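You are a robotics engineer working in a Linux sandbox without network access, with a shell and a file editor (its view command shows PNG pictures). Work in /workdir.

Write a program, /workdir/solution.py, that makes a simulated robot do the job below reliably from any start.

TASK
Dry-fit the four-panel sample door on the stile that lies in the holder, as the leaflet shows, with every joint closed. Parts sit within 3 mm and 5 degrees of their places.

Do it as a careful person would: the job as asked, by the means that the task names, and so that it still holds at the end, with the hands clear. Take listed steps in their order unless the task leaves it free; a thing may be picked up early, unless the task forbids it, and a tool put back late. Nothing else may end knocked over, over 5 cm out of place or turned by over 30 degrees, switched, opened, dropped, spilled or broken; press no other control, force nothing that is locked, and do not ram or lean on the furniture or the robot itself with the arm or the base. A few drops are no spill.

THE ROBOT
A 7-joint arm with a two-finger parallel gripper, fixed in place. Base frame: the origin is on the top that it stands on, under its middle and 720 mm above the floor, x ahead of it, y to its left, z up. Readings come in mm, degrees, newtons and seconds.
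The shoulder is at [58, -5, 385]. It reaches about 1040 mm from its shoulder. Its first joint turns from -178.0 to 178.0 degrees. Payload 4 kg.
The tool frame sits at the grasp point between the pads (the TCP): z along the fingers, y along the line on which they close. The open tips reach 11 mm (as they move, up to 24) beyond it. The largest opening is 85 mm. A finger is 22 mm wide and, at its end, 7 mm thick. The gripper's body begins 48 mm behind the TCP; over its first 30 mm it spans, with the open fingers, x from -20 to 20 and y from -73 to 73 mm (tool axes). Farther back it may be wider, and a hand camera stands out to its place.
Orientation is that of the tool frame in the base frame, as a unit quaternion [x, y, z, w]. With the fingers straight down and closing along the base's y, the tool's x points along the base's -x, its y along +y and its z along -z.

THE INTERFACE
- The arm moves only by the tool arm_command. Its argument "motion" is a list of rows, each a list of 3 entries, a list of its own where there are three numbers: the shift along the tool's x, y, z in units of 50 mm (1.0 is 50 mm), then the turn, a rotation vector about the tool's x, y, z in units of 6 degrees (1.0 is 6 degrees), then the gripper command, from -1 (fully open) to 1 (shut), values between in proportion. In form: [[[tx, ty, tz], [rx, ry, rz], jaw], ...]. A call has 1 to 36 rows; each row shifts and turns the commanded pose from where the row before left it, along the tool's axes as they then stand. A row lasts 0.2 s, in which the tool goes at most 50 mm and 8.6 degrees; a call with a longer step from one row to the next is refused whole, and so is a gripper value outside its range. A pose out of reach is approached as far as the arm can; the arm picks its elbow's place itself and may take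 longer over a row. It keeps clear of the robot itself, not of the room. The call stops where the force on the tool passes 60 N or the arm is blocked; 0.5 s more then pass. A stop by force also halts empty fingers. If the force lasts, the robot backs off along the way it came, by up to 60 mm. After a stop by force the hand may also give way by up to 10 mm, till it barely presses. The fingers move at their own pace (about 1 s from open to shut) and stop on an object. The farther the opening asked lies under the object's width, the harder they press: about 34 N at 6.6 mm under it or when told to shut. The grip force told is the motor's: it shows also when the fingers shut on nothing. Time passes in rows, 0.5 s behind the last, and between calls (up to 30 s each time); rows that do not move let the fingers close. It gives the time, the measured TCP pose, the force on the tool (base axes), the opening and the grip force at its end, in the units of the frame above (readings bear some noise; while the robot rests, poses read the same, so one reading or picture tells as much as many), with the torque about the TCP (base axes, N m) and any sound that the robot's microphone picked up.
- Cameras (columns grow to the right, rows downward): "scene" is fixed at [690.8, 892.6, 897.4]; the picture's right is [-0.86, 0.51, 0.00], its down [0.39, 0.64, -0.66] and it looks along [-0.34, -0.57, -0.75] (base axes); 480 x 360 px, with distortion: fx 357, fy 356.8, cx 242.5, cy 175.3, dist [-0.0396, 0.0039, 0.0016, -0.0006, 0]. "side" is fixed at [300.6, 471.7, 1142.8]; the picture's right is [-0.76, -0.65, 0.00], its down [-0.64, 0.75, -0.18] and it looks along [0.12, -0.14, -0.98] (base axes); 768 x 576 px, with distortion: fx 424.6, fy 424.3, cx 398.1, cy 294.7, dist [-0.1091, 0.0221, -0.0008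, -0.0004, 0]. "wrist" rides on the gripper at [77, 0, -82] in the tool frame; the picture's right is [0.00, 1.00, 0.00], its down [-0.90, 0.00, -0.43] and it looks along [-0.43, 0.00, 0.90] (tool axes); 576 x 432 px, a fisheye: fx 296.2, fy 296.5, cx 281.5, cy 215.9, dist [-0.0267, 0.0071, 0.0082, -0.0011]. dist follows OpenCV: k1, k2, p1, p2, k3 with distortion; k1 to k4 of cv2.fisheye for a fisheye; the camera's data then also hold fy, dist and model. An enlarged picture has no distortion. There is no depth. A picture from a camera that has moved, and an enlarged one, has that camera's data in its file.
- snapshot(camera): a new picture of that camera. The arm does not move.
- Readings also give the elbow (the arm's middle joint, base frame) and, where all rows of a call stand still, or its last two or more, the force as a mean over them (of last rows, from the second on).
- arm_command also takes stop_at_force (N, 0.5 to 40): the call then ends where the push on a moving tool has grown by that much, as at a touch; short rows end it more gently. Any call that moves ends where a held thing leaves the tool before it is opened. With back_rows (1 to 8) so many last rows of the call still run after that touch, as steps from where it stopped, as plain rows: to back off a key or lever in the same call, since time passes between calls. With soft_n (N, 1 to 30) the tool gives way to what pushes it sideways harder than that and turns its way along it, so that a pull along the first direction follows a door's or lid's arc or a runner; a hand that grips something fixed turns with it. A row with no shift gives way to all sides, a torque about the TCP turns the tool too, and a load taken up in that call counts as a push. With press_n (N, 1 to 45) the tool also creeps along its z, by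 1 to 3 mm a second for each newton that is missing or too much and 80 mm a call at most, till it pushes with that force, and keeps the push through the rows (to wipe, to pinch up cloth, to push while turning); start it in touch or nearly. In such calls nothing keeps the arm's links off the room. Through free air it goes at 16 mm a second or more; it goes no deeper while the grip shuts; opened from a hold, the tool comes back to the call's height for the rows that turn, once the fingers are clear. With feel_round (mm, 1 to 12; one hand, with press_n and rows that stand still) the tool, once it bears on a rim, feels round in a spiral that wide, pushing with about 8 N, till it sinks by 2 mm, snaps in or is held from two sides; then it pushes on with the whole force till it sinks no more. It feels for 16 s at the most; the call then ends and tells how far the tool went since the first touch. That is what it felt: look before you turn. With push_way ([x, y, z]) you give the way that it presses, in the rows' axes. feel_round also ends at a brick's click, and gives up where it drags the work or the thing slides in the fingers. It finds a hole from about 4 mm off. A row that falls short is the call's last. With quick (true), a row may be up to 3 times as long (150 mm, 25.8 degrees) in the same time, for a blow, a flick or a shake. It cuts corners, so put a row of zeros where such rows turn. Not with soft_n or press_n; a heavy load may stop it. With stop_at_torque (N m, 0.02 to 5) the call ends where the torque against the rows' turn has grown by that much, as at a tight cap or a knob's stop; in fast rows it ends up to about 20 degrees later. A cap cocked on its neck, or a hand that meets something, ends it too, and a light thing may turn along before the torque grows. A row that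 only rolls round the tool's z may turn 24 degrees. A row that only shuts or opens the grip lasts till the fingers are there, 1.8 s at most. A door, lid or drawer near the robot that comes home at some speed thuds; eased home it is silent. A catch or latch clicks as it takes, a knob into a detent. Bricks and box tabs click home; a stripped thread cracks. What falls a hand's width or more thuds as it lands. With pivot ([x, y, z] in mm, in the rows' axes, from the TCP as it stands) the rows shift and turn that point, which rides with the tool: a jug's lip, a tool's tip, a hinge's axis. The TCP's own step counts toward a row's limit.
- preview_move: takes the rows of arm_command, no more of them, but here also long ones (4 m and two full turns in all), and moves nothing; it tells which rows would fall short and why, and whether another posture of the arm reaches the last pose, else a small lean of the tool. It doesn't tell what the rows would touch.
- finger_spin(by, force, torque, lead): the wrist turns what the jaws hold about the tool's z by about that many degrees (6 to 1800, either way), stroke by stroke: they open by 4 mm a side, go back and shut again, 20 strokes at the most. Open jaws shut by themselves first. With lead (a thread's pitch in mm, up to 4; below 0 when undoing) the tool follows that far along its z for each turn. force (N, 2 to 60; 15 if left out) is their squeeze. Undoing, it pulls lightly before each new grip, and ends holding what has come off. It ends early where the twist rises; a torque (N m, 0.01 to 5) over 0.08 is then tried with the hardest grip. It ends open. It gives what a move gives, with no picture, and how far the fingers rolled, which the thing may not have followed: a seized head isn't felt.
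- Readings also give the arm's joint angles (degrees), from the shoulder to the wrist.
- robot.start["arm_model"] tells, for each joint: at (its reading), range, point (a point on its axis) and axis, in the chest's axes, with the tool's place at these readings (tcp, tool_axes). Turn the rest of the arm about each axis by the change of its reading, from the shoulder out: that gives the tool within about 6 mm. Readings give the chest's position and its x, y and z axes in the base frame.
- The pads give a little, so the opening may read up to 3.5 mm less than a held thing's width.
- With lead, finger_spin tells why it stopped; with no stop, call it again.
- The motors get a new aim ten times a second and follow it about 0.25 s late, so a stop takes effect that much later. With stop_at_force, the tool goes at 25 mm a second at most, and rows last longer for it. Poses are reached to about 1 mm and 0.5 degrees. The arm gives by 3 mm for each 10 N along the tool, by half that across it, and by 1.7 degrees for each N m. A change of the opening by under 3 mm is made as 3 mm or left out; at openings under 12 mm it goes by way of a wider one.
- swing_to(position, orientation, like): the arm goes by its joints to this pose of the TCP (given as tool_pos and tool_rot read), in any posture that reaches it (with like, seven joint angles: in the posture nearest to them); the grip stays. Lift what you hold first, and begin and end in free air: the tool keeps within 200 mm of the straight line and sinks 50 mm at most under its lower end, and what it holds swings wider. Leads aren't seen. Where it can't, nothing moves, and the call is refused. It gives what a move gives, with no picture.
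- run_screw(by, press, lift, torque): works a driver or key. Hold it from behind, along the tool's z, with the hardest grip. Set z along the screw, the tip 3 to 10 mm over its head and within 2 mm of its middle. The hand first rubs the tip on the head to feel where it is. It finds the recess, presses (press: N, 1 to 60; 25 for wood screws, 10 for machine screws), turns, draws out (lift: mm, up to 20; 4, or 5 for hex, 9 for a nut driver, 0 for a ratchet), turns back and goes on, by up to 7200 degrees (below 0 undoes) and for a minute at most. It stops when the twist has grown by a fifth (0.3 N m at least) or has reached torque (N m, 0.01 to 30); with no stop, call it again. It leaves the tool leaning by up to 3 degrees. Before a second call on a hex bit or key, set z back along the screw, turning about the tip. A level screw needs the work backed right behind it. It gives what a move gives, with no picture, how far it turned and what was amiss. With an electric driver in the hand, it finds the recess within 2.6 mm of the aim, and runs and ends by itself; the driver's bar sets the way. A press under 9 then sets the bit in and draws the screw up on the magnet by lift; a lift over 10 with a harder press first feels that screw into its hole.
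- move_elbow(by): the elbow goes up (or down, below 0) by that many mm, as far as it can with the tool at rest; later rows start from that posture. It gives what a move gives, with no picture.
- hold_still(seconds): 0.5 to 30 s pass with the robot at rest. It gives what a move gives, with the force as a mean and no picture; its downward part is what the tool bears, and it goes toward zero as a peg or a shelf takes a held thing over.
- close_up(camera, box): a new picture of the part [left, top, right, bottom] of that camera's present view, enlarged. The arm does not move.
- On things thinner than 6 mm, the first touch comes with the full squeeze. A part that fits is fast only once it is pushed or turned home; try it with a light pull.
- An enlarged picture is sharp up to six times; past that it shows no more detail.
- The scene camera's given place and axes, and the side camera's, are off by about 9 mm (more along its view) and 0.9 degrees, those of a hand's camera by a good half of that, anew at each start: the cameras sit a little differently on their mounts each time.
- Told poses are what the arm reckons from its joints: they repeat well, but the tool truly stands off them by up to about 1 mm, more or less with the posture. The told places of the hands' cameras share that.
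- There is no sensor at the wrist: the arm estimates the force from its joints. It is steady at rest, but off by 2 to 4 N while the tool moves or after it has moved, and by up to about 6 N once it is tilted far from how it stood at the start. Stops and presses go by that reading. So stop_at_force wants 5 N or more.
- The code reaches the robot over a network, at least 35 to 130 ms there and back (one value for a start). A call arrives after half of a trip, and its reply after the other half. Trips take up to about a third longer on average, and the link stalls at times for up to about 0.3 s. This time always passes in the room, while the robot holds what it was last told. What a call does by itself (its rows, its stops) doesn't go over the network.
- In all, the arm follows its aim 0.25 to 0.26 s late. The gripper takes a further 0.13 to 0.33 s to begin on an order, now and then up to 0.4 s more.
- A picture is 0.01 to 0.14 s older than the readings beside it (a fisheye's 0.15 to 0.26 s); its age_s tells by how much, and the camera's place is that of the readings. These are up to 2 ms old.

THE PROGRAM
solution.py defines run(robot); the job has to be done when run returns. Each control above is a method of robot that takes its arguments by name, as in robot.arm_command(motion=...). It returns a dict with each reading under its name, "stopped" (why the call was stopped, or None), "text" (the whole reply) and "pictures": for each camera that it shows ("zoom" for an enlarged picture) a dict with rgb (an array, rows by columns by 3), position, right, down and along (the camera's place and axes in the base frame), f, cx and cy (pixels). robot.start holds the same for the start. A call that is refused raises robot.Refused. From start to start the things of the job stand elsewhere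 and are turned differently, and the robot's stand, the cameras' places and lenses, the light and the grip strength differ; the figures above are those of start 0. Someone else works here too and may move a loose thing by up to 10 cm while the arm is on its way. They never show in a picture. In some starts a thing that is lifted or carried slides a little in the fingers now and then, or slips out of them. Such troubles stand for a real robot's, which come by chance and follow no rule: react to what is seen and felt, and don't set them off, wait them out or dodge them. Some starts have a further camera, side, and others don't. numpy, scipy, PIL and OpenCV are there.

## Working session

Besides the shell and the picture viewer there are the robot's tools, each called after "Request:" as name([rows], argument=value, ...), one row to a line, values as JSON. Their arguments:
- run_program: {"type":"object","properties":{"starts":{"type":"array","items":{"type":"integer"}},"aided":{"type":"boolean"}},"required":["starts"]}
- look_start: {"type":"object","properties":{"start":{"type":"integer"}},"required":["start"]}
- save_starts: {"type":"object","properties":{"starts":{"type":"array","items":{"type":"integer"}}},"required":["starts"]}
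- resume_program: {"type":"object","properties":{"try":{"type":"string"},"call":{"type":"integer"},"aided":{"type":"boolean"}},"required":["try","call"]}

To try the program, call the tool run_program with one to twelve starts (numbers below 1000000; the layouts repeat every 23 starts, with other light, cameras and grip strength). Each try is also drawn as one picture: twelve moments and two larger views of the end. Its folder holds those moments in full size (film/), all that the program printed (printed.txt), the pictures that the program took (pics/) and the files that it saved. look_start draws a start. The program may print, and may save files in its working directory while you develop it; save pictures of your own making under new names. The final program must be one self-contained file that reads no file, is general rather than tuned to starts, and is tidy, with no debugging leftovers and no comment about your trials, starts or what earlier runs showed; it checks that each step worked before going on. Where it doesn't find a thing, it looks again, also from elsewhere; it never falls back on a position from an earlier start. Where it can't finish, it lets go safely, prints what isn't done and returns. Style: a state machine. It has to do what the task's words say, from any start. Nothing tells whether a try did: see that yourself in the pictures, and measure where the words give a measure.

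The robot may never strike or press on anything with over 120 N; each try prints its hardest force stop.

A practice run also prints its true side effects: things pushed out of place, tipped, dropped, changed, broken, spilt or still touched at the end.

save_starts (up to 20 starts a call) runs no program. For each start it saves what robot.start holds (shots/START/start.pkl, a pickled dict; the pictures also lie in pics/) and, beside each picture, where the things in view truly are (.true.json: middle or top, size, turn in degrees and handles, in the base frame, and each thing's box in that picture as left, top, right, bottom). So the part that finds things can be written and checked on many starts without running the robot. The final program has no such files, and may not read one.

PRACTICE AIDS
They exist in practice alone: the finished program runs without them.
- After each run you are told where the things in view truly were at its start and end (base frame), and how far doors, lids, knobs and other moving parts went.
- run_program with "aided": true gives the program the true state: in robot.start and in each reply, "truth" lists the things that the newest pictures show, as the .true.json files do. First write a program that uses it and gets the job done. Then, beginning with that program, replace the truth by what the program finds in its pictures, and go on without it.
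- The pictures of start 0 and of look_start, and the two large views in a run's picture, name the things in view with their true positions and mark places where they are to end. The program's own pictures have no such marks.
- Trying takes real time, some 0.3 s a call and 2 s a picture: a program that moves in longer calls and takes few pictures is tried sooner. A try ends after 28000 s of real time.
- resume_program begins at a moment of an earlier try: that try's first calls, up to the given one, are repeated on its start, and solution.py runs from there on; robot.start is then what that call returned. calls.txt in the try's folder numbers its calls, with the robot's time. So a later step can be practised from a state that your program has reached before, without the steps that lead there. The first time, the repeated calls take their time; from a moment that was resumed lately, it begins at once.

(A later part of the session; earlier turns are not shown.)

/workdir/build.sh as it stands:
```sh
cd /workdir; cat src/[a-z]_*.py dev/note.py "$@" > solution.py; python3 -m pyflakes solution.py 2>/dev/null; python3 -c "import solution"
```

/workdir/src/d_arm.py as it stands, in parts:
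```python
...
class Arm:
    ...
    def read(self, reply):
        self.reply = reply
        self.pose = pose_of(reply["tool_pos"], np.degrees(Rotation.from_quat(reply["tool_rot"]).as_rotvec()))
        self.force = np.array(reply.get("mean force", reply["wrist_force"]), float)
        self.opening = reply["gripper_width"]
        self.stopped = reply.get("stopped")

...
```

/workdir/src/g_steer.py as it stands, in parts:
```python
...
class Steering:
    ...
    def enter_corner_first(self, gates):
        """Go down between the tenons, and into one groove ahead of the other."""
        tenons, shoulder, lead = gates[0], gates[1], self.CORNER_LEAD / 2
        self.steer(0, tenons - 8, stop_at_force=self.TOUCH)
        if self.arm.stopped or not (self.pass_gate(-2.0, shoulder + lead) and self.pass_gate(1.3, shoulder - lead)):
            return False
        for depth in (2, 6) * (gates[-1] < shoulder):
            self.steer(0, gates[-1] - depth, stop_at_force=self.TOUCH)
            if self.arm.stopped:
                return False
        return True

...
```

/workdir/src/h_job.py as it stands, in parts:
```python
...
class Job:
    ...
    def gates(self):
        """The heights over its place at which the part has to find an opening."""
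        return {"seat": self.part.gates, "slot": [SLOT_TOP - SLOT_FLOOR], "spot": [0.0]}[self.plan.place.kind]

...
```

```bash
cd /workdir; python3 - <<'E'
s=open('src/g_steer.py').read()
s=s.replace("for depth in (2, 6) * (gates[-1] < shoulder):","for depth in (2, 6) if gates[-1] < shoulder else ():")
open('src/g_steer.py','w').write(s)
E
sh build.sh; grep -n "\] \* (\|) \* (.*[<>]" src/*.py; cut -c1-170 runs/019_start1/log.txt | sed -n '20,110p'
```

```text
src/b_vision.py:91:        self.normal = along[:, ::-1] * (1, -1)
src/b_vision.py:110:            across = np.abs(((pixels[j] - pixels[i]) * unit[i, ::-1] * (1, -1)).sum(1))
src/c_survey.py:216:    return np.where(green, -2, pale[zones, colours] * (zones >= 2)).astype(np.float32)
src/d_arm.py:131:                      error[3:] * (norm(error[3:]) > 0.8)]
src/e_bench.py:56:        return [shoulder + TENON, shoulder] + [shoulder - GROOVE_DEPTH] * (self.kind == "muntin")
src/e_bench.py:89:                over_bench = 2 + 11.5 * np.sin(np.radians(lean)) * (lean < 70) - half[deep]
src/h_job.py:133:                sightings += [(view, fit)] * (fit.score > 0.6)
src/h_job.py:174:        self.part = max(due, key=lambda part: (part.astray, part.seat[0, 3] * (part.kind == "rail")))
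== CHOOSE  45.6 [75.1, 46.1, 17.7, 39.1, -13.8, 84.0, 5.6]
== APPROACH narrow rail (step 2) 45.6 [75.1, 46.1, 17.7, 39.1, -13.8, 84.0, 5.6]
plan 2.0 [   0.    0.   58. -118.  118.   19.] 0 aside 0 short 0 seat [265. 450. 122.   0.   0.  90.] tilts 18.086252888866802 18.01193069675741
   fit [-0.84  0.89  1.32 -0.19  0.3  -0.03] sup [0.96 0.82 0.81 0.81 0.94 0.93] seen [101.  53.  37.  39.  44.  42.] score 0.91 #8
groove 9.93296418271915
== GRASP narrow rail (step 2) 61.6 [30.0, 19.5, 44.9, 130.3, -2.1, 49.1, 45.0]
   fit [-0.27 -0.35  0.13 -0.04 -0.02  0.03] sup [0.92 0.82 0.97 0.86 0.85 0.93] seen [100.  53.  36.  40.  44.  45.] score 0.89 #9
opening 40.0 force [0.83 1.39 3.1 ] off [ 0.14  0.34 -0.87 -0.2   0.01 -0.02]
   fit [-1.1   1.4   0.32 -0.05 -0.71 -0.04] sup [0.96 0.89 0.83 0.88 0.94 0.94] seen [58. 50. 20. 22. 21. 50.] score 0.94 #10
   in hand [-0.57  1.82 -0.46 -0.04 -0.9  -0.12]
== CARRY narrow rail (step 2) 70.8 [26.1, 25.7, 41.5, 133.2, -7.2, 40.5, 48.9]
== ALIGN narrow rail (step 2) 76.4 [74.4, 45.4, 32.6, 81.7, -36.4, 75.8, -32.7]
   fit [-0.04 -0.13  0.05 -0.02  0.02 -0.03] sup [0.98 0.85 0.84 0.85 0.95 0.92] seen [58. 50. 21. 22. 21. 50.] score 0.94 #11
   in hand [-0.61  1.69 -0.41 -0.05 -0.88 -0.15]
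   fit [-0.29  0.3  -0.02 -0.    0.   -0.03] sup [1. 1. 1. 1. 1. 1.] seen [17. 81. 84. 57. 47. 47.] score 1.0 #12
      steer [ 0.   0.  36.3] [ 0.37 -0.09  0.07  0.12 -0.02  0.01] [ 0.1 -0.3  2.4]
   square 0 [ 0.37 -0.09  0.07  0.12 -0.02  0.01]
      steer [ 0.   0.  32.3] [ 0.17  0.21  0.47  0.12 -0.02  0.01] [0.5 0.3 2.4]
== ENTER narrow rail (step 2) 79.1 [74.2, 46.4, 32.0, 82.7, -36.9, 74.0, -31.9]
      steer [ 0.   0.  28.8] [-0.13  0.21 -0.13  0.12 -0.02  0.01] [ 0.6 -0.5  1.5]
      steer [ 0.   0.  26.6] [ 0.07  0.51  0.12  0.12 -0.02  0.01] [ 0.  -0.5  0.8]
      steer [ 0.   0.  26.4] [-0.03  0.51 -0.13  0.12 -0.02  0.01] [-0.1 -0.5  0.8]
      steer [ 0.   0.  26.3] [-0.53 -0.59  0.12  0.12 -0.02  0.01] [ 0.2 -1.1  0.5]
      steer [ 0.   0.  26.1] [ 0.77 -0.19 -0.03  0.12 -0.02  0.01] [-0.1 -0.4  0.1]
      steer [ 0.  0. 26.] [-0.13  0.11  0.32  0.12 -0.02  0.01] [ 0.5 -1.2  0. ]
      steer [ 0.   0.  23.5] [-0.13  0.11 -0.03  0.12 -0.02  0.01] [ 0.7 -0.8  0.6]
      steer [ 0.   0.  20.7] [-0.24 -0.19 -0.03  0.12 -0.02  0.01] [-0.6 -0.7  0.7]
      steer [ 0.   0.  18.6] [ 0.06 -0.29  0.12  0.12 -0.02  0.01] [-0.3 -0.7  0.4]
      steer [ 0.   0.  15.5] [-0.24 -0.29  0.17  0.12 -0.02  0.01] [ 0.9 -2.   0.2]
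      steer [ 0.   0.  12.7] [-0.14 -0.09 -0.03  0.12 -0.02  0.01] [-0.1 -2.2  1.2]
      steer [0.  0.  9.3] [-0.14 -0.19  0.17  0.12 -0.02  0.01] [ 0.3 -0.5  1.4]
== LOWER narrow rail (step 2) 92.8 [73.7, 48.2, 31.0, 83.7, -37.8, 71.4, -30.8]
      steer [ 0.   0.  -3.5] [-0.28 -0.29 -3.33  0.01  0.12 -0.08] [ 0.  -1.4  6.7]
seated at [ 0.28  0.29 -0.17 -0.01 -0.12  0.08] [ 0.03 -1.37  6.7 ] None
== RELEASE narrow rail (step 2) 94.3 [73.4, 49.0, 30.5, 84.1, -38.2, 70.4, -30.3]
== INSPECT narrow rail (step 2) 99.2 [74.6, 44.4, 32.9, 81.0, -35.9, 77.3, -33.5]
   fit [ 0.22 -0.2   0.17  0.    0.02 -0.03] sup [1. 1. 1. 1. 1. 1.] seen [ 17. 112. 126.  53.  46.  41.] score 1.0 #13
   fit [ 0.26  0.42 -0.43  0.04 -0.16 -0.02] sup [0.95 0.98 0.97 0.97 0.93 0.97] seen [150.  39.  40.  33.  52. 119.] score 0.96 #14
gap [-0.48 -0.37]
== CHOOSE narrow rail (step 2) 101.1 [50.9, 57.2, 27.5, 39.6, -40.1, 111.3, -36.6]
== APPROACH lock rail (step 2) 101.1 [50.9, 57.2, 27.5, 39.6, -40.1, 111.3, -36.6]
plan 0.0 [   0.    0.   58. -112.  112.   28.] 0 aside 0 short 0 seat [265. 255. 122.   0.   0.  90.] tilts 27.954767872417527 28.011930478657355
   fit [-1.    0.97  0.79 -0.04  0.01  0.13] sup [0.95 1.   1.   1.   0.91 1.  ] seen [117.  78.  53.  62.  47.  41.] score 0.98 #15
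== GRASP lock rail (step 2) 105.6 [29.9, 34.6, 35.2, 107.8, -4.7, 67.2, 35.6]
   fit [-0.01  0.29  0.28  0.05 -0.07 -0.08] sup [0.97 0.98 0.95 0.97 0.95 0.99] seen [114.  80.  52.  58.  45.  43.] score 0.97 #16
opening 49.9 force [-0.4  -0.45  1.44] off [-0.23 -0.22  0.27 -0.24  0.12 -0.04]
   fit [-0.82  0.83  0.27 -0.23 -0.32 -0.02] sup [0.98 0.99 0.9  0.99 0.98 0.98] seen [71. 49. 27. 48. 24. 29.] score 0.97 #17
   in hand [-0.85  0.62  0.4  -0.11 -0.51 -0.17]
== CARRY lock rail (step 2) 114.6 [28.4, 38.9, 33.5, 109.9, -6.9, 61.1, 36.3]
== ALIGN lock rail (step 2) 118.3 [57.3, 35.8, 31.1, 106.7, -31.1, 72.4, -9.2]
   fit [ 0.01 -0.1   0.03 -0.09 -0.01 -0.18] sup [0.99 0.88 0.93 0.84 0.97 0.95] seen [71. 62. 28. 44. 25. 30.] score 0.94 #18
   in hand [-0.83  0.52  0.43 -0.19 -0.52 -0.35]
   fit [ 0.2  -0.17  0.36  0.03  0.01 -0.08] sup [1. 1. 1. 1. 1. 1.] seen [  1. 136. 159.  89.  45.  44.] score 1.0 #19
      steer [ 0.   0.  36.3] [-0.   -0.08  0.25 -0.01  0.14 -0.03] [0.9 0.2 1.4]
   square 0 [-0.   -0.08  0.25 -0.01  0.14 -0.03]
      steer [ 0.   0.  32.3] [-0.2   0.02  0.95 -0.01  0.14 -0.03] [ 0.6 -0.5  0. ]
== ENTER lock rail (step 2) 121.1 [56.8, 37.4, 30.4, 107.3, -32.0, 70.5, -8.2]
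      steer [ 0.   0.  28.8] [-0.4  -0.27  0.15 -0.01  0.14 -0.03] [ 0.4 -1.2  0.5]
      steer [ 0.   0.  26.6] [ 0.4   0.63  0.4  -0.01  0.14 -0.03] [-0.9 -0.1 -0.1]
      steer [ 0.   0.  26.4] [-0.   -0.27  0.45 -0.01  0.14 -0.03] [-1.4  0.2  0.6]
      steer [ 0.   0.  23.5] [-0.1  -0.37 -0.35 -0.01  0.14 -0.03] [-1.3 -0.   0.5]
      steer [ 0.   0.  20.7] [-0.2  -0.47 -0.45 -0.01  0.14 -0.03] [-0.3 -0.3  0.7]
      steer [ 0.   0.  18.6] [-0.2   0.03 -0.8  -0.01  0.14 -0.03] [-0.2 -0.4 -0.2]
      steer [ 0.   0.  15.5] [ 0.19 -0.17  0.15 -0.01  0.14 -0.03] [0.6 0.2 0.4]
      steer [ 0.   0.  12.7] [ 0.09 -0.36 -0.15 -0.01  0.14 -0.03] [ 0.7 -0.7  1.1]
      steer [0.  0.  9.3] [-0.14  0.24  0.15 -0.01  0.01  0.05] [-0.2 -2.6  0.2]
== LOWER lock rail (step 2) 131.3 [56.0, 39.9, 29.2, 107.9, -33.4, 67.8, -6.7]
      steer [ 0.   0.  -3.5] [-0.41 -0.22 -3.35 -0.15  0.14 -0.03] [-0.6 -3.7 10.3]
seated at [ 0.41  0.22 -0.15  0.15 -0.14  0.03] [-0.63 -3.7  10.32] None
== RELEASE lock rail (step 2) 132.9 [55.3, 41.0, 28.6, 108.3, -34.2, 66.6, -5.8]
== INSPECT lock rail (step 2) 137.5 [57.6, 34.4, 31.5, 105.8, -30.2, 74.4, -10.4]
   fit [-0.   -0.2  -0.1   0.    0.03 -0.04] sup [1. 1. 1. 1. 1. 1.] seen [  0. 189. 213.  90.  76.  74.] score 1.0 #20
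   fit [ 1.09  0.5  -0.3   0.17 -0.17  0.  ] sup [0.96 0.92 0.9  0.89 0.95 0.97] seen [150.  56.  57.  49.  54.  84.] score 0.95 #21
gap [-0.37 -0.23]
== CHOOSE lock rail (step 2) 139.4 [44.9, 40.8, 32.3, 75.6, -27.6, 99.1, -10.6]
== APPROACH wide rail (step 2) 139.4 [44.9, 40.8, 32.3, 75.6, -27.6, 99.1, -10.6]
plan 5.0 [   0.    0.   58. -112.  112.   28.] 0 aside 0 short 0 seat [265. 100. 122.   0.   0.  90.] tilts 28.252211918169802 28.011930478657355
   fit [-1.14  0.88  0.77 -0.29  0.05 -0.3 ] sup [0.99 1.   1.   1.   0.98 1.  ] seen [116.  91.  62.  73.  46.  31.] score 1.0 #22
groove 10.78948519835312
== GRASP wide rail (step 2) 143.7 [23.3, 18.9, 43.7, 138.8, 11.1, 46.9, 40.5]
   fit [-0.24 -0.83  0.27 -0.09 -0.03 -0.14] sup [1.   0.92 0.87 0.87 0.99 0.97] seen [110.  94.  60.  69.  42.  31.] score 0.96 #23
opening 60.0 force [-0.19  0.73  2.45] off [ 0.21  0.65 -0.32  0.16  0.12  0.1 ]
   fit [-1.54  1.37  0.22 -0.1  -0.24  0.12] sup [1.   1.   0.97 1.   1.   0.99] seen [69. 63. 27. 59. 24. 17.] score 1.0 #24
   in hand [-0.99  1.82  0.04  0.02 -0.14  0.28]
== CARRY wide rail (step 2) 152.8 [18.9, 26.9, 40.8, 141.2, 6.0, 36.7, 44.2]
== ALIGN wide rail (step 2) 155.9 [40.7, 29.5, 34.0, 120.0, -20.9, 65.6, 7.4]
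   fit [ 0.01 -0.03 -0.05 -0.05 -0.02  0.03] sup [0.99 0.99 0.96 0.98 0.99 0.99] seen [70. 80. 28. 56. 25. 20.] score 0.99 #25
   in hand [-0.98  1.79 -0.01 -0.03 -0.17  0.31]
   fit [ 0.27 -0.58  0.05  0.01  0.01 -0.07] sup [1. 1. 1. 1. 1. 1.] seen [ 17. 110. 129.  71.  65.  56.] score 1.0 #26
      steer [ 0.   0.  36.3] [-0.5   0.54 -0.07  0.04  0.12 -0.12] [ 0.7 -0.8  1.3]
   square 0 [-0.5   0.54 -0.07  0.04  0.12 -0.12]
```

Request:
run_program(starts=[1,4])

```text
start 1: the program ran to its end; ended at 581 s after 383 calls; force stops 0; side effects: none; picture: runs/020_start1/film.png
truly, at the start (base frame, mm): door stile middle [369.0, 289.0, 20.0], turned 91.0 degrees; wide door rail middle [181.0, -120.0, 104.0], turned 118.0 degrees; lock rail middle [357.0, -25.0, 104.0], turned 118.0 degrees; narrow door rail middle [269.0, -72.0, 104.0], turned 118.0 degrees; short raised panel middle [363.0, 677.0, 47.0], turned 113.0 degrees; short raised panel middle [253.0, 629.0, 47.0], turned 113.0 degrees; short muntin middle [423.0, 445.0, 15.0], turned 96.0 degrees; long raised panel middle [308.0, 653.0, 47.0], turned 113.0 degrees; long raised panel middle [198.0, 606.0, 47.0], turned 113.0 degrees; long muntin middle [431.0, 228.0, 15.0], turned 89.0 degrees; door stile middle [265.0, 270.0, 32.0], turned 90.0 degrees; leaflet middle [-27.0, 541.0, 133.0], turned 93.0 degrees; panel stand middle [280.0, 641.0, 10.0], turned 113.0 degrees
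truly, at the end (base frame, mm): door stile middle [265.0, 270.0, 212.0], turned 90.0 degrees; wide door rail middle [265.0, 100.0, 122.0], turned 90.0 degrees; lock rail middle [265.0, 255.0, 122.0], turned 90.0 degrees; narrow door rail middle [265.0, 450.0, 122.0], turned 90.0 degrees; short raised panel middle [265.0, 180.0, 164.0], turned -90.0 degrees; short raised panel middle [265.0, 181.0, 79.0], turned -90.0 degrees; short muntin middle [265.0, 181.0, 122.0], turned 90.0 degrees; long raised panel middle [265.0, 355.0, 164.0], turned -90.0 degrees; long raised panel middle [265.0, 355.0, 79.0], turned 90.0 degrees; long muntin middle [265.0, 356.0, 122.0], turned 90.0 degrees; door stile middle [265.0, 270.0, 32.0], turned 90.0 degrees
The door is fitted, with every joint closed.

start 4: the program ran to its end; ended at 631 s after 419 calls; force stops 0; side effects: none; picture: runs/020_start4/film.png
truly, at the start (base frame, mm): door stile middle [367.0, 257.0, 20.0], turned 88.0 degrees; wide door rail middle [178.0, -50.0, 104.0], turned 68.0 degrees; lock rail middle [364.0, -125.0, 104.0], turned 68.0 degrees; narrow door rail middle [271.0, -88.0, 104.0], turned 68.0 degrees; short raised panel middle [355.0, 624.0, 47.0], turned 82.0 degrees; short raised panel middle [237.0, 641.0, 47.0], turned 82.0 degrees; short muntin middle [448.0, 425.0, 15.0], turned 88.0 degrees; long raised panel middle [296.0, 633.0, 47.0], turned 82.0 degrees; long raised panel middle [177.0, 650.0, 47.0], turned 82.0 degrees; long muntin middle [438.0, 151.0, 15.0], turned 87.0 degrees; door stile middle [265.0, 270.0, 32.0], turned 90.0 degrees; leaflet middle [-18.0, 617.0, 133.0], turned 80.0 degrees
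truly, at the end (base frame, mm): door stile middle [266.0, 269.0, 212.0], turned 90.0 degrees; wide door rail middle [265.0, 100.0, 122.0], turned 90.0 degrees; lock rail middle [266.0, 255.0, 122.0], turned 90.0 degrees; narrow door rail middle [266.0, 450.0, 122.0], turned 90.0 degrees; short raised panel middle [265.0, 180.0, 79.0], turned -90.0 degrees; short raised panel middle [266.0, 179.0, 164.0], turned -90.0 degrees; short muntin middle [266.0, 179.0, 122.0], turned 90.0 degrees; long raised panel middle [266.0, 354.0, 164.0], turned 90.0 degrees; long raised panel middle [266.0, 355.0, 79.0], turned -90.0 degrees; long muntin middle [266.0, 355.0, 122.0], turned 90.0 degrees; door stile middle [265.0, 270.0, 32.0], turned 90.0 degrees
The door is fitted, with every joint closed.
```

Request:
run_program(starts=[0,2,3,5])

```text
start 0: the program ran to its end; ended at 763 s after 532 calls; force stops 0; side effects: none; picture: runs/021_start0/film.png
truly, at the start (base frame, mm): door stile middle [368.0, 292.0, 20.0], turned 93.0 degrees; wide door rail middle [223.0, -103.0, 104.0], turned 92.0 degrees; lock rail middle [423.0, -96.0, 104.0], turned 92.0 degrees; narrow door rail middle [323.0, -99.0, 104.0], turned 92.0 degrees; short raised panel middle [395.0, 632.0, 47.0], turned 101.0 degrees; short raised panel middle [277.0, 609.0, 47.0], turned 101.0 degrees; short muntin middle [433.0, 411.0, 15.0], turned 85.0 degrees; long raised panel middle [336.0, 621.0, 47.0], turned 101.0 degrees; long raised panel middle [218.0, 597.0, 47.0], turned 101.0 degrees; long muntin middle [428.0, 190.0, 15.0], turned 95.0 degrees; door stile middle [265.0, 270.0, 32.0], turned 90.0 degrees; rail block middle [323.0, -99.0, 17.0], turned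 92.0 degrees
truly, at the end (base frame, mm): door stile middle [266.0, 270.0, 212.0], turned 90.0 degrees; wide door rail middle [266.0, 100.0, 122.0], turned 90.0 degrees; lock rail middle [266.0, 255.0, 122.0], turned 90.0 degrees; narrow door rail middle [266.0, 451.0, 122.0], turned 90.0 degrees; short raised panel middle [266.0, 180.0, 79.0], turned -90.0 degrees; short raised panel middle [266.0, 181.0, 164.0], turned -90.0 degrees; short muntin middle [266.0, 180.0, 122.0], turned 90.0 degrees; long raised panel middle [266.0, 356.0, 164.0], turned -90.0 degrees; long raised panel middle [266.0, 356.0, 79.0], turned 90.0 degrees; long muntin middle [266.0, 356.0, 122.0], turned 90.0 degrees; door stile middle [265.0, 271.0, 32.0], turned 90.0 degrees
The door is fitted, with every joint closed.

start 2: the program ran to its end; ended at 818 s after 498 calls; force stops 0; side effects: none; picture: runs/021_start2/film.png
truly, at the start (base frame, mm): door stile middle [365.0, -146.0, 20.0], turned 47.0 degrees; wide door rail middle [-55.0, -218.0, 104.0], turned 53.0 degrees; lock rail middle [105.0, -338.0, 104.0], turned 53.0 degrees; narrow door rail middle [25.0, -278.0, 104.0], turned 53.0 degrees; short raised panel middle [684.0, 148.0, 47.0], turned 61.0 degrees; short raised panel middle [579.0, 206.0, 47.0], turned 61.0 degrees; short muntin middle [537.0, -76.0, 15.0], turned 43.0 degrees; long raised panel middle [631.0, 177.0, 47.0], turned 61.0 degrees; long raised panel middle [526.0, 235.0, 47.0], turned 61.0 degrees; long muntin middle [341.0, -262.0, 15.0], turned 49.0 degrees; door stile middle [308.0, -67.0, 32.0], turned 45.0 degrees
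truly, at the end (base frame, mm): door stile middle [308.0, -67.0, 212.0], turned 45.0 degrees; wide door rail middle [188.0, -188.0, 122.0], turned 45.0 degrees; lock rail middle [297.0, -78.0, 122.0], turned 45.0 degrees; narrow door rail middle [435.0, 60.0, 122.0], turned 45.0 degrees; short raised panel middle [244.0, -131.0, 79.0], turned -135.0 degrees; short raised panel middle [245.0, -131.0, 164.0], turned 45.0 degrees; short muntin middle [244.0, -131.0, 122.0], turned 45.0 degrees; long raised panel middle [368.0, -7.0, 164.0], turned 45.0 degrees; long raised panel middle [368.0, -7.0, 79.0], turned 45.0 degrees; long muntin middle [368.0, -7.0, 122.0], turned -135.0 degrees; door stile middle [308.0, -68.0, 32.0], turned 45.0 degrees
The door is fitted, with every joint closed.

start 3: the program ran to its end; ended at 925 s after 562 calls; force stops 0; side effects: pressed on wallx- with the arm or base; picture: runs/021_start3/film.png
truly, at the start (base frame, mm): door stile middle [349.0, 273.0, 20.0], turned 91.0 degrees; wide door rail middle [186.0, -90.0, 104.0], turned 84.0 degrees; lock rail middle [385.0, -110.0, 104.0], turned 84.0 degrees; narrow door rail middle [285.0, -100.0, 104.0], turned 84.0 degrees; short raised panel middle [372.0, 652.0, 47.0], turned 104.0 degrees; short raised panel middle [255.0, 623.0, 47.0], turned 104.0 degrees; short muntin middle [413.0, 388.0, 15.0], turned 92.0 degrees; long raised panel middle [313.0, 638.0, 47.0], turned 104.0 degrees; long raised panel middle [197.0, 608.0, 47.0], turned 104.0 degrees; long muntin middle [422.0, 146.0, 15.0], turned 89.0 degrees; door stile middle [265.0, 270.0, 32.0], turned 90.0 degrees; rail block middle [285.0, -100.0, 17.0], turned 84.0 degrees
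truly, at the end (base frame, mm): door stile middle [348.0, 273.0, 20.0], turned 91.0 degrees; wide door rail middle [265.0, 99.0, 122.0], turned 90.0 degrees; lock rail middle [265.0, 254.0, 122.0], turned 90.0 degrees; narrow door rail middle [265.0, 450.0, 122.0], turned 90.0 degrees; short raised panel middle [388.0, 509.0, 8.0], turned 125.0 degrees; short raised panel middle [265.0, 179.0, 79.0], turned -90.0 degrees; short muntin middle [265.0, 178.0, 122.0], turned 90.0 degrees; long raised panel middle [306.0, 636.0, 47.0], turned 104.0 degrees; long raised panel middle [265.0, 354.0, 79.0], turned 90.0 degrees; long muntin middle [265.0, 354.0, 122.0], turned 90.0 degrees; door stile middle [265.0, 269.0, 32.0], turned 90.0 degrees; rail block middle [285.0, -100.0, 17.0], turned 84.0 degrees
ed in row 5: the arm was blocked (upper arm on something outside); the commanded pose is now the measured one
SURVEY: the arm stopped short: stopped in row 5: the arm was blocked (upper arm on something outside); the commanded pose is now the measured one
SURVEY: the arm stopped short: stopped in row 5: the arm was blocked (upper arm on something outside); the commanded pose is now the measured one
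SURVEY: the arm stopped short: stopped in row 6: the arm was blocked (upper arm on something outside); the commanded pose is now the measured one
SURVEY: the arm stopped short: stopped in row 6: the arm was blocked (upper arm on something outside); the commanded pose is now the measured one
SURVEY: the arm stopped short: stopped in row 6: the arm was blocked (upper arm on something outside); the commanded pose is now the measured one
SURVEY: the arm stopped short: stopped in row 6: the arm was blocked (upper arm on something outside); the commanded pose is now the measured one
SURVEY: the arm stopped short: stopped in row 6: the arm was blocked (upper arm on something outside); the commanded pose is now the measured one
SURVEY: the arm stopped short: stopped in row 7: the arm was blocked (upper arm on something outside); the commanded pose is now the measured one
SURVEY: the arm stopped short: stopped in row 7: the arm was blocked (upper arm on something outside); the commanded pose is now the measured one
SURVEY: the arm stopped short: stopped in row 8: the arm was blocked (upper arm on something outside); the commanded pose is now the measured one
SURVEY: the arm stopped short: stopped in row 8: the arm was blocked (upper arm on something outside); the commanded pose is now the measured one
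SURVEY: the arm stopped short: stopped in row 8: the arm was blocked (upper arm on something outside); the commanded pose is now the measured one
SURVEY: the arm stopped short: stopped in row 9: the arm was blocked; the commanded pose is now the measured one
SURVEY: the arm stopped short: stopped in row 9: the arm was blocked (upper arm on something outside); the commanded pose is now the measured one
SURVEY: the arm stopped short: stopped in row 9: the arm was blocked (upper arm on something outside); the commanded pose is now the measured one
SURVEY: the arm stopped short: stopped in row 9: the arm was blocked (upper arm on something outside); the commanded pose is now the measured one
Not done, still to fit: short panel (step 5), long panel (step 5), top stile (step 6).

start 5: the program ran to its end; ended at 659 s after 433 calls; force stops 0; side effects: none; picture: runs/021_start5/film.png
truly, at the start (base frame, mm): door stile middle [370.0, -136.0, 20.0], turned 44.0 degrees; wide door rail middle [-38.0, -240.0, 104.0], turned 63.0 degrees; lock rail middle [141.0, -330.0, 104.0], turned 63.0 degrees; narrow door rail middle [51.0, -285.0, 104.0], turned 63.0 degrees; short raised panel middle [611.0, 60.0, 47.0], turned 14.0 degrees; short raised panel middle [582.0, 176.0, 47.0], turned 14.0 degrees; short muntin middle [484.0, -108.0, 15.0], turned 38.0 degrees; long raised panel middle [596.0, 118.0, 47.0], turned 14.0 degrees; long raised panel middle [567.0, 235.0, 47.0], turned 14.0 degrees; long muntin middle [357.0, -240.0, 15.0], turned 34.0 degrees; door stile middle [308.0, -67.0, 32.0], turned 45.0 degrees
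truly, at the end (base frame, mm): door stile middle [308.0, -68.0, 212.0], turned 45.0 degrees; wide door rail middle [188.0, -188.0, 122.0], turned 45.0 degrees; lock rail middle [297.0, -78.0, 122.0], turned 45.0 degrees; narrow door rail middle [435.0, 60.0, 122.0], turned 45.0 degrees; short raised panel middle [244.0, -131.0, 79.0], turned -135.0 degrees; short raised panel middle [244.0, -132.0, 164.0], turned 45.0 degrees; short muntin middle [244.0, -131.0, 122.0], turned 45.0 degrees; long raised panel middle [368.0, -7.0, 79.0], turned -135.0 degrees; long raised panel middle [369.0, -7.0, 164.0], turned 45.0 degrees; long muntin middle [369.0, -7.0, 122.0], turned 45.0 degrees; door stile middle [308.0, -68.0, 32.0], turned 45.0 degrees
The door is fitted, with every joint closed.
```

```bash
cd /workdir; cat > dev/sum.sh <<'E'
for d in /workdir/runs/$1*; do echo "#### $d"; grep -n "BLOCKED\|== RECOVER\|== GIVE\|== PRESS\|== SURVEY\|== HUNT\|== PARK\|== SET_DOWN\|^found\|^hunt" $d/log.txt | cut -c1-150; grep -h "^gap" $d/log.txt | tr -d '\n' | sed 's/gap//g'; echo;  cat $d/printed.txt | cut -c1-200; done
E
sh dev/sum.sh 020; sh dev/sum.sh 021
```

```text
#### /workdir/runs/020_start1
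10:== SURVEY  33.4 [42.6, -0.2, 8.8, 135.6, 14.3, 45.0, -96.8]
 [-0.47 -0.38] [-0.61 -0.52] [-0.11  0.  ] [0.71 0.18] [0.39 0.13] [-1.63 -1.83] [-1.72 -1.65] [0.94 0.69] [0.76 0.74] [ 0.33 -0.76]
The door is fitted, with every joint closed.
#### /workdir/runs/020_start4
10:== SURVEY  32.7 [44.8, 0.4, 12.0, 135.1, 14.3, 45.0, -96.8]
47:BLOCKED at [ 0.44 -0.85 23.68 -0.32 -0.04 -0.09] [ 0.03 -2.18  5.88] -1.2
137:BLOCKED at [ 0.2  -0.28 23.76  0.34  0.06 -0.01] [-1.14 -2.77  8.98] -1.18
329:BLOCKED at [ 0.68  0.34 72.16  0.16 -4.44  0.25] [-0.54 -1.16 -0.24] 0.47
 [-1.21 -1.07] [-0.74 -0.59] [-1.1 -0.9] [0.83 0.83] [-6.12 -5.91] [-1.81 -1.77] [-2.26 -1.96] [0.39 0.43] [0.08 0.29] [ 0.53 -0.63]
The door is fitted, with every joint closed.
#### /workdir/runs/021_start0
10:== SURVEY  34.0 [6.2, 2.1, -25.5, 133.6, 15.3, 44.8, -97.1]
54:BLOCKED at [ 1.64 -0.71 23.3  -0.28 -0.43  0.02] [-1.05 -0.23 20.56] -0.45
112:BLOCKED at [ 0.55 -0.2  23.76 -0.21 -0.08 -0.07] [-0.23  1.21  7.85] -2.18
164:BLOCKED at [ 0.27 -0.23 23.84  0.22 -0.04  0.07] [-0.31  0.22  9.34] -1.37
177:BLOCKED at [-0.08 -0.29 23.57  0.21 -0.05  0.11] [ 0.17 -0.98  9.12] -0.8
284:BLOCKED at [ -2.3   -0.03 144.06   0.24   4.7    0.19] [-0.15 -2.04  2.29] -1.28
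306:BLOCKED at [ -2.46   0.12 143.5   -0.41   4.59   0.25] [ 0.3  -0.81  1.87] -1.49
330:BLOCKED at [  0.35   0.92 149.85   0.19   2.45   0.12] [-0.98  1.43 21.81] -0.18
353:BLOCKED at [ -1.64  -1.45 142.32  -0.34   4.32   0.08] [ 0.19 -0.63  2.1 ] -1.65
418:BLOCKED at [ 0.1   0.5  78.23  0.18  2.93  0.16] [-0.3  1.2 -0.2] -1.75
 [-1.55 -1.41] [-1.02 -0.91] [-0.88 -0.77] [0.31 0.17] [-0.25 -0.43] [-1.46 -1.33] [-2.42 -2.08] [0.25 0.16] [-0.51 -0.27] [ 0.77 -0.56]
The door is fitted, with every joint closed.
#### /workdir/runs/021_start2
10:== SURVEY  32.4 [36.1, 22.9, 109.4, 137.6, -17.9, 46.5, -49.6]
231:== PRESS long panel (step 3) 320.5 [-16.5, 41.0, 10.9, 79.2, -16.4, 89.7, -14.0]
236:== PRESS long panel (step 3) 333.6 [-16.8, 40.8, 10.1, 79.6, -16.0, 89.2, -14.5]
323:BLOCKED at [ 0.88  0.39 69.18  0.64 -6.35 -0.29] [0.72 0.86 3.13] 1.47
347:BLOCKED at [ 1.39  0.36 68.32  0.34 -7.23 -0.16] [ 0.89 -1.36  3.62] 0.09
465:== PRESS long panel (step 5) 638.7 [-36.2, 38.7, -26.2, 70.7, -0.1, 99.2, -33.6]
470:== PRESS long panel (step 5) 650.9 [-36.0, 38.7, -25.6, 70.8, -0.4, 99.0, -33.1]
475:== PRESS long panel (step 5) 662.5 [-35.6, 38.5, -24.9, 70.8, -0.6, 99.2, -33.0]
533:== PRESS long panel (step 5) 721.1 [-35.7, 38.3, -25.3, 71.1, -0.4, 98.8, -33.3]
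545:== PRESS long panel (step 5) 734.0 [-34.7, 38.6, -23.4, 70.4, -1.2, 99.6, -32.5]
557:== PRESS long panel (step 5) 746.4 [-34.8, 38.1, -23.2, 70.9, -1.3, 99.0, -32.3]
 [-0.55 -0.62] [-0.41 -0.42] [-0.32 -0.33] [0.82 0.82] [2.01 1.6 ] [2.37 1.88] [2.39 1.98] [-1.59 -1.89] [-1.52 -2.21] [0.63 0.23] [3.27 2.6 ] [3.19 2.66] [2.92 2.24] [2.93 2.35] [3.04 2.43] [3.   2.59] [2.99 2.69] [2.79 2.45] [1.71 0.54]
The door is fitted, with every joint closed.
#### /workdir/runs/021_start3
10:== SURVEY  33.7 [-11.0, 1.3, -44.1, 134.7, 15.8, 44.8, -97.7]
215:BLOCKED at [ -2.42   0.59 143.05   0.2    4.23   0.1 ] [-0.43  0.84  1.64] -0.41
259:== RECOVER short muntin (step 4) 360.3 [68.1, 62.5, 30.8, 79.9, -21.3, 55.3, -123.7]
260:== SURVEY short muntin (step 4) 368.9 [69.7, 42.5, 36.9, 67.3, -12.3, 86.2, -125.1]
268:== HUNT short muntin (step 4) 383.9 [75.3, 46.3, 19.3, 38.9, -15.2, 84.4, 5.9]
270:hunt short muntin (step 4) [424. 386.  21. 113. 117.  -4.] #52
273:found [ 424.6  386.    14.3 -122.5 -131.3    0.3] 0.7551135722297123 [0.67 0.78 0.73 0.78 0.71 0.74] #53
379:== RECOVER short panel (step 5) 555.2 [66.1, 53.5, 13.8, 69.5, -21.0, 54.8, -90.5]
380:== SURVEY short panel (step 5) 562.8 [66.3, 44.1, 15.9, 56.8, -17.7, 76.3, -95.8]
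387:== HUNT short panel (step 5) 578.0 [75.1, 46.4, 18.5, 38.6, -14.4, 84.6, 5.7]
389:hunt long panel (step 5) [304. 642.  51.   9. -14. -74.] #74
392:found [306.1 634.2  45.9 -10.8 -13.5 103.7] 0.9001919291742813 [0.65 0.91 0.95 0.89 0.9  0.89] #75
394:hunt short panel (step 5) [388. 510.   9.  73. -35. -43.] #76
398:== SURVEY short panel (step 5) 609.2 [72.4, 47.6, 21.3, 59.3, -13.3, 75.6, 92.9]
399:== RECOVER short panel (step 5) 622.0 [14.6, -39.2, 27.2, 127.2, 25.5, 82.7, -45.8]
400:== SURVEY short panel (step 5) 628.2 [13.6, -38.5, 24.8, 120.1, 23.7, 89.2, -44.1]
401:== RECOVER short panel (step 5) 631.4 [12.9, -38.7, 28.3, 127.0, 25.7, 81.8, -45.8]
402:== SURVEY short panel (step 5) 637.6 [12.0, -38.2, 25.7, 119.8, 23.8, 88.5, -43.9]
403:== RECOVER short panel (step 5) 641.6 [12.8, -36.4, 28.8, 126.8, 25.2, 79.5, -45.5]
404:== SURVEY short panel (step 5) 648.0 [11.9, -36.1, 26.1, 119.6, 23.4, 86.4, -43.8]
405:== RECOVER short panel (step 5) 652.0 [12.7, -36.4, 27.0, 127.1, 24.3, 80.2, -43.9]
406:== SURVEY short panel (step 5) 658.3 [11.8, -36.0, 24.6, 120.1, 22.6, 86.9, -42.2]
407:== RECOVER short panel (step 5) 661.6 [10.9, -38.3, 26.9, 127.4, 24.7, 81.1, -43.1]
408:== SURVEY short panel (step 5) 668.0 [10.1, -37.9, 24.4, 120.2, 22.9, 87.9, -41.3]
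409:== RECOVER short panel (step 5) 672.0 [11.0, -36.0, 27.2, 126.8, 23.6, 79.6, -42.2]
410:== SURVEY short panel (step 5) 678.4 [10.2, -35.8, 24.7, 119.8, 22.0, 86.5, -40.6]
411:== RECOVER short panel (step 5) 682.5 [10.3, -36.0, 26.4, 127.2, 23.2, 79.4, -41.3]
412:== SURVEY short panel (step 5) 689.0 [9.5, -35.7, 23.8, 120.1, 21.5, 86.3, -39.8]
413:== RECOVER short panel (step 5) 693.0 [9.3, -35.7, 25.9, 127.3, 23.0, 79.0, -40.6]
414:== SURVEY short panel (step 5) 699.4 [8.6, -35.5, 23.5, 120.2, 21.3, 86.0, -39.1]
415:== RECOVER short panel (step 5) 702.7 [8.1, -37.8, 24.6, 127.7, 22.8, 80.6, -39.2]
416:== SURVEY short panel (step 5) 709.1 [7.3, -37.3, 22.3, 120.5, 21.1, 87.6, -37.6]
417:== RECOVER short panel (step 5) 713.5 [7.8, -35.5, 25.5, 127.1, 21.9, 78.9, -38.0]
418:== SURVEY short panel (step 5) 719.7 [7.1, -35.4, 23.1, 120.2, 20.3, 85.9, -36.6]
419:== RECOVER short panel (step 5) 724.0 [7.1, -35.4, 24.1, 127.6, 21.3, 78.7, -37.2]
420:== SURVEY short panel (step 5) 730.5 [6.5, -35.2, 21.8, 120.5, 19.8, 85.6, -35.8]
421:== RECOVER short panel (step 5) 734.0 [5.5, -37.4, 24.5, 127.6, 21.7, 79.9, -36.0]
422:== SURVEY short panel (step 5) 740.2 [4.8, -37.1, 22.1, 120.5, 20.0, 86.8, -34.7]
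423:== RECOVER short panel (step 5) 744.5 [5.4, -35.4, 24.1, 127.5, 20.6, 78.3, -35.5]
424:== SURVEY short panel (step 5) 751.0 [4.7, -35.3, 21.9, 120.4, 19.1, 85.3, -34.2]
425:== RECOVER short panel (step 5) 754.5 [4.1, -37.2, 23.2, 127.8, 21.0, 79.7, -34.0]
426:== SURVEY short panel (step 5) 761.0 [3.4, -37.0, 20.7, 120.6, 19.3, 86.7, -32.9]
427:== RECOVER short panel (step 5) 764.5 [3.3, -37.1, 23.3, 127.6, 20.5, 79.7, -33.5]
428:== SURVEY short panel (step 5) 770.9 [2.7, -36.7, 21.2, 120.3, 18.9, 86.6, -32.2]
429:== RECOVER short panel (step 5) 774.5 [3.0, -37.1, 22.5, 127.9, 19.8, 79.7, -31.9]
430:== SURVEY short panel (step 5) 780.8 [2.5, -36.9, 20.3, 120.6, 18.2, 86.7, -30.7]
431:== RECOVER short panel (step 5) 784.4 [2.5, -37.1, 23.0, 127.8, 19.6, 79.1, -31.6]
432:== SURVEY short panel (step 5) 790.6 [1.9, -36.9, 20.8, 120.6, 18.1, 86.2, -30.4]
433:== RECOVER short panel (step 5) 794.2 [1.6, -37.0, 22.5, 127.9, 19.7, 79.1, -30.9]
434:== SURVEY short panel (step 5) 800.6 [1.0, -36.8, 20.2, 120.7, 18.1, 86.2, -29.8]
435:== RECOVER short panel (step 5) 804.3 [1.4, -37.0, 22.0, 127.9, 19.1, 79.4, -30.2]
436:== SURVEY short panel (step 5) 810.7 [0.9, -36.8, 19.9, 120.7, 17.6, 86.3, -29.1]
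437:== RECOVER short panel (step 5) 815.2 [-4.9, -35.6, 20.0, 127.9, 16.4, 78.0, -23.6]
438:== SURVEY short panel (step 5) 821.4 [-5.4, -35.5, 18.1, 120.7, 15.2, 85.2, -22.8]
439:== RECOVER short panel (step 5) 826.0 [-10.9, -35.6, 16.9, 128.3, 13.1, 77.5, -15.7]
440:== SURVEY short panel (step 5) 832.4 [-11.1, -35.5, 15.4, 121.0, 12.1, 84.8, -15.1]
441:== RECOVER short panel (step 5) 836.6 [-9.8, -37.1, 14.7, 128.8, 11.6, 78.7, -12.7]
442:== SURVEY short panel (step 5) 842.8 [-9.9, -37.1, 13.3, 121.4, 10.7, 86.0, -12.2]
443:== RECOVER short panel (step 5) 848.0 [-16.4, -36.2, 13.1, 128.9, 9.4, 78.0, -6.3]
444:== SURVEY short panel (step 5) 854.4 [-16.5, -36.2, 11.8, 121.6, 8.6, 85.3, -6.1]
445:== RECOVER short panel (step 5) 859.0 [-15.1, -37.7, 10.9, 129.4, 7.9, 79.0, -3.9]
446:== SURVEY short panel (step 5) 865.2 [-15.0, -37.8, 9.7, 122.0, 7.1, 86.3, -3.8]
447:== RECOVER short panel (step 5) 870.7 [-22.5, -37.0, 9.6, 129.0, 5.6, 78.6, 2.6]
448:== SURVEY short panel (step 5) 877.1 [-22.4, -36.9, 8.8, 121.7, 5.2, 85.8, 2.6]
449:== RECOVER short panel (step 5) 882.0 [-16.2, -37.9, 9.9, 129.4, 6.8, 79.2, -1.4]
450:== SURVEY short panel (step 5) 888.2 [-16.1, -37.9, 9.1, 122.1, 6.2, 86.4, -1.3]
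451:== RECOVER short panel (step 5) 893.8 [-22.9, -37.3, 9.2, 129.2, 5.0, 78.7, 4.4]
452:== SURVEY short panel (step 5) 900.0 [-22.8, -37.2, 8.5, 121.9, 4.6, 86.0, 4.3]
453:== RECOVER short panel (step 5) 905.6 [-24.2, -37.5, 8.9, 129.4, 4.7, 78.5, 5.7]
454:== SURVEY short panel (step 5) 912.0 [-24.1, -37.4, 8.1, 122.1, 4.2, 85.7, 5.6]
455:== RECOVER short panel (step 5) 917.6 [-23.5, -37.4, 8.0, 129.4, 4.8, 78.7, 4.4]
456:== GIVE_UP short panel (step 5) 923.8 [-23.4, -37.1, 7.2, 122.0, 4.3, 86.0, 4.2]
 [-1.46 -1.49] [-1.26 -1.28] [-0.69 -0.74] [0.62 0.39] [0.53 0.27] [-1.35 -1.5 ] [-0.14 -0.45]
GRASP: the arm stopped short: stopped in row 8: the held thing left the tool; the commanded pose is now the measured one
CARRY: the arm stopped short: stopped in row 7: the held thing left the tool; the commanded pose is now the measured one
SURVEY: the arm stopped short: stopped in row 5: the arm was blocked (upper arm on something outside); the commanded pose is now the measured one
SURVEY: the arm stopped short: stopped in row 4: the arm was blocked (upper arm on something outside); the commanded pose is now the measured one
SURVEY: the arm stopped short: stopped in row 4: the arm was blocked; the commanded pose is now the measured one
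SURVEY: the arm stopped short: stopped in row 5: the arm was blocked (upper arm on something outside); the commanded pose is now the measured one
SURVEY: the arm stopped short: stopped in row 5: the arm was blocked; the commanded pose is now the measured one
SURVEY: the arm stopped short: stopped in row 5: the arm was blocked (upper arm on something outside); the commanded pose is now the measured one
SURVEY: the arm stopped short: stopped in row 5: the arm was blocked (upper arm on something outside); the commanded pose is now the measured one
SURVEY: the arm stopped short: stopped in row 5: the arm was blocked (upper arm on something outside); the commanded pose is now the measured one
SURVEY: the arm stopped short: stopped in row 5: the arm was blocked (upper arm on something outside); the commanded pose is now the measured one
SURVEY: the arm stopped short: stopped in row 5: the arm was blocked (upper arm on something outside); the commanded pose is now the measured one
SURVEY: the arm stopped short: stopped in row 5: the arm was blocked (upper arm on something outside); the commanded pose is now the measured one
SURVEY: the arm stopped short: stopped in row 5: the arm was blocked (upper arm on something outside); the commanded pose is now the measured one
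SURVEY: the arm stopped short: stopped in row 5: the arm was blocked (upper arm on something outside); the commanded pose is now the measured one
SURVEY: the arm stopped short: stopped in row 5: the arm was blocked (upper arm on something outside); the commanded pose is now the measured one
SURVEY: the arm stopped short: stopped in row 5: the arm was blocked (upper arm on something outside); the commanded pose is now the measured one
SURVEY: the arm stopped short: stopped in row 6: the arm was blocked (upper arm on something outside); the commanded pose is now the measured one
SURVEY: the arm stopped short: stopped in row 6: the arm was blocked (upper arm on something outside); the commanded pose is now the measured one
SURVEY: the arm stopped short: stopped in row 6: the arm was blocked (upper arm on something outside); the commanded pose is now the measured one
SURVEY: the arm stopped short: stopped in row 6: the arm was blocked (upper arm on something outside); the commanded pose is now the measured one
SURVEY: the arm stopped short: stopped in row 6: the arm was blocked (upper arm on something outside); the commanded pose is now the measured one
SURVEY: the arm stopped short: stopped in row 7: the arm was blocked (upper arm on something outside); the commanded pose is now the measured one
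SURVEY: the arm stopped short: stopped in row 7: the arm was blocked (upper arm on something outside); the commanded pose is now the measured one
SURVEY: the arm stopped short: stopped in row 8: the arm was blocked (upper arm on something outside); the commanded pose is now the measured one
SURVEY: the arm stopped short: stopped in row 8: the arm was blocked (upper arm on something outside); the commanded pose is now the measured one
SURVEY: the arm stopped short: stopped in row 8: the arm was blocked (upper arm on something outside); the commanded pose is now the measured one
SURVEY: the arm stopped short: stopped in row 9: the arm was blocked; the commanded pose is now the measured one
SURVEY: the arm stopped short: stopped in row 9: the arm was blocked (upper arm on something outside); the commanded pose is now the measured one
SURVEY: the arm stopped short: stopped in row 9: the arm was blocked (upper arm on something outside); the commanded pose is now the measured one
SURVEY: the arm stopped short: stopped in row 9: the arm was blocked (upper arm on something outside); the commanded pose is now the measured one
Not done, still to fit: short panel (step 5), long panel (step 5), top stile (step 6).
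#### /workdir/runs/021_start5
10:== SURVEY  32.0 [15.2, 56.7, 123.8, 136.8, -43.5, 75.3, -4.6]
218:BLOCKED at [ -3.01  -0.18 142.43  -0.18   5.48  -0.06] [-2.61  0.79  4.01] -0.33
330:BLOCKED at [-0.31 -0.35 73.39 -0.21  3.11  0.5 ] [-1.78  0.8   4.25] 1.07
352:BLOCKED at [-0.29 -0.2  73.64 -0.2   3.26  0.01] [-1.4  2.   5. ] 0.91
 [-0.47 -0.41] [-0.72 -0.64] [-0.61 -0.52] [-0.33 -0.29] [0.05 0.  ] [-0.56 -0.5 ] [0.03 0.03] [0.31 0.28] [0.28 0.3 ] [1.19 0.95]
The door is fitted, with every joint closed.
```

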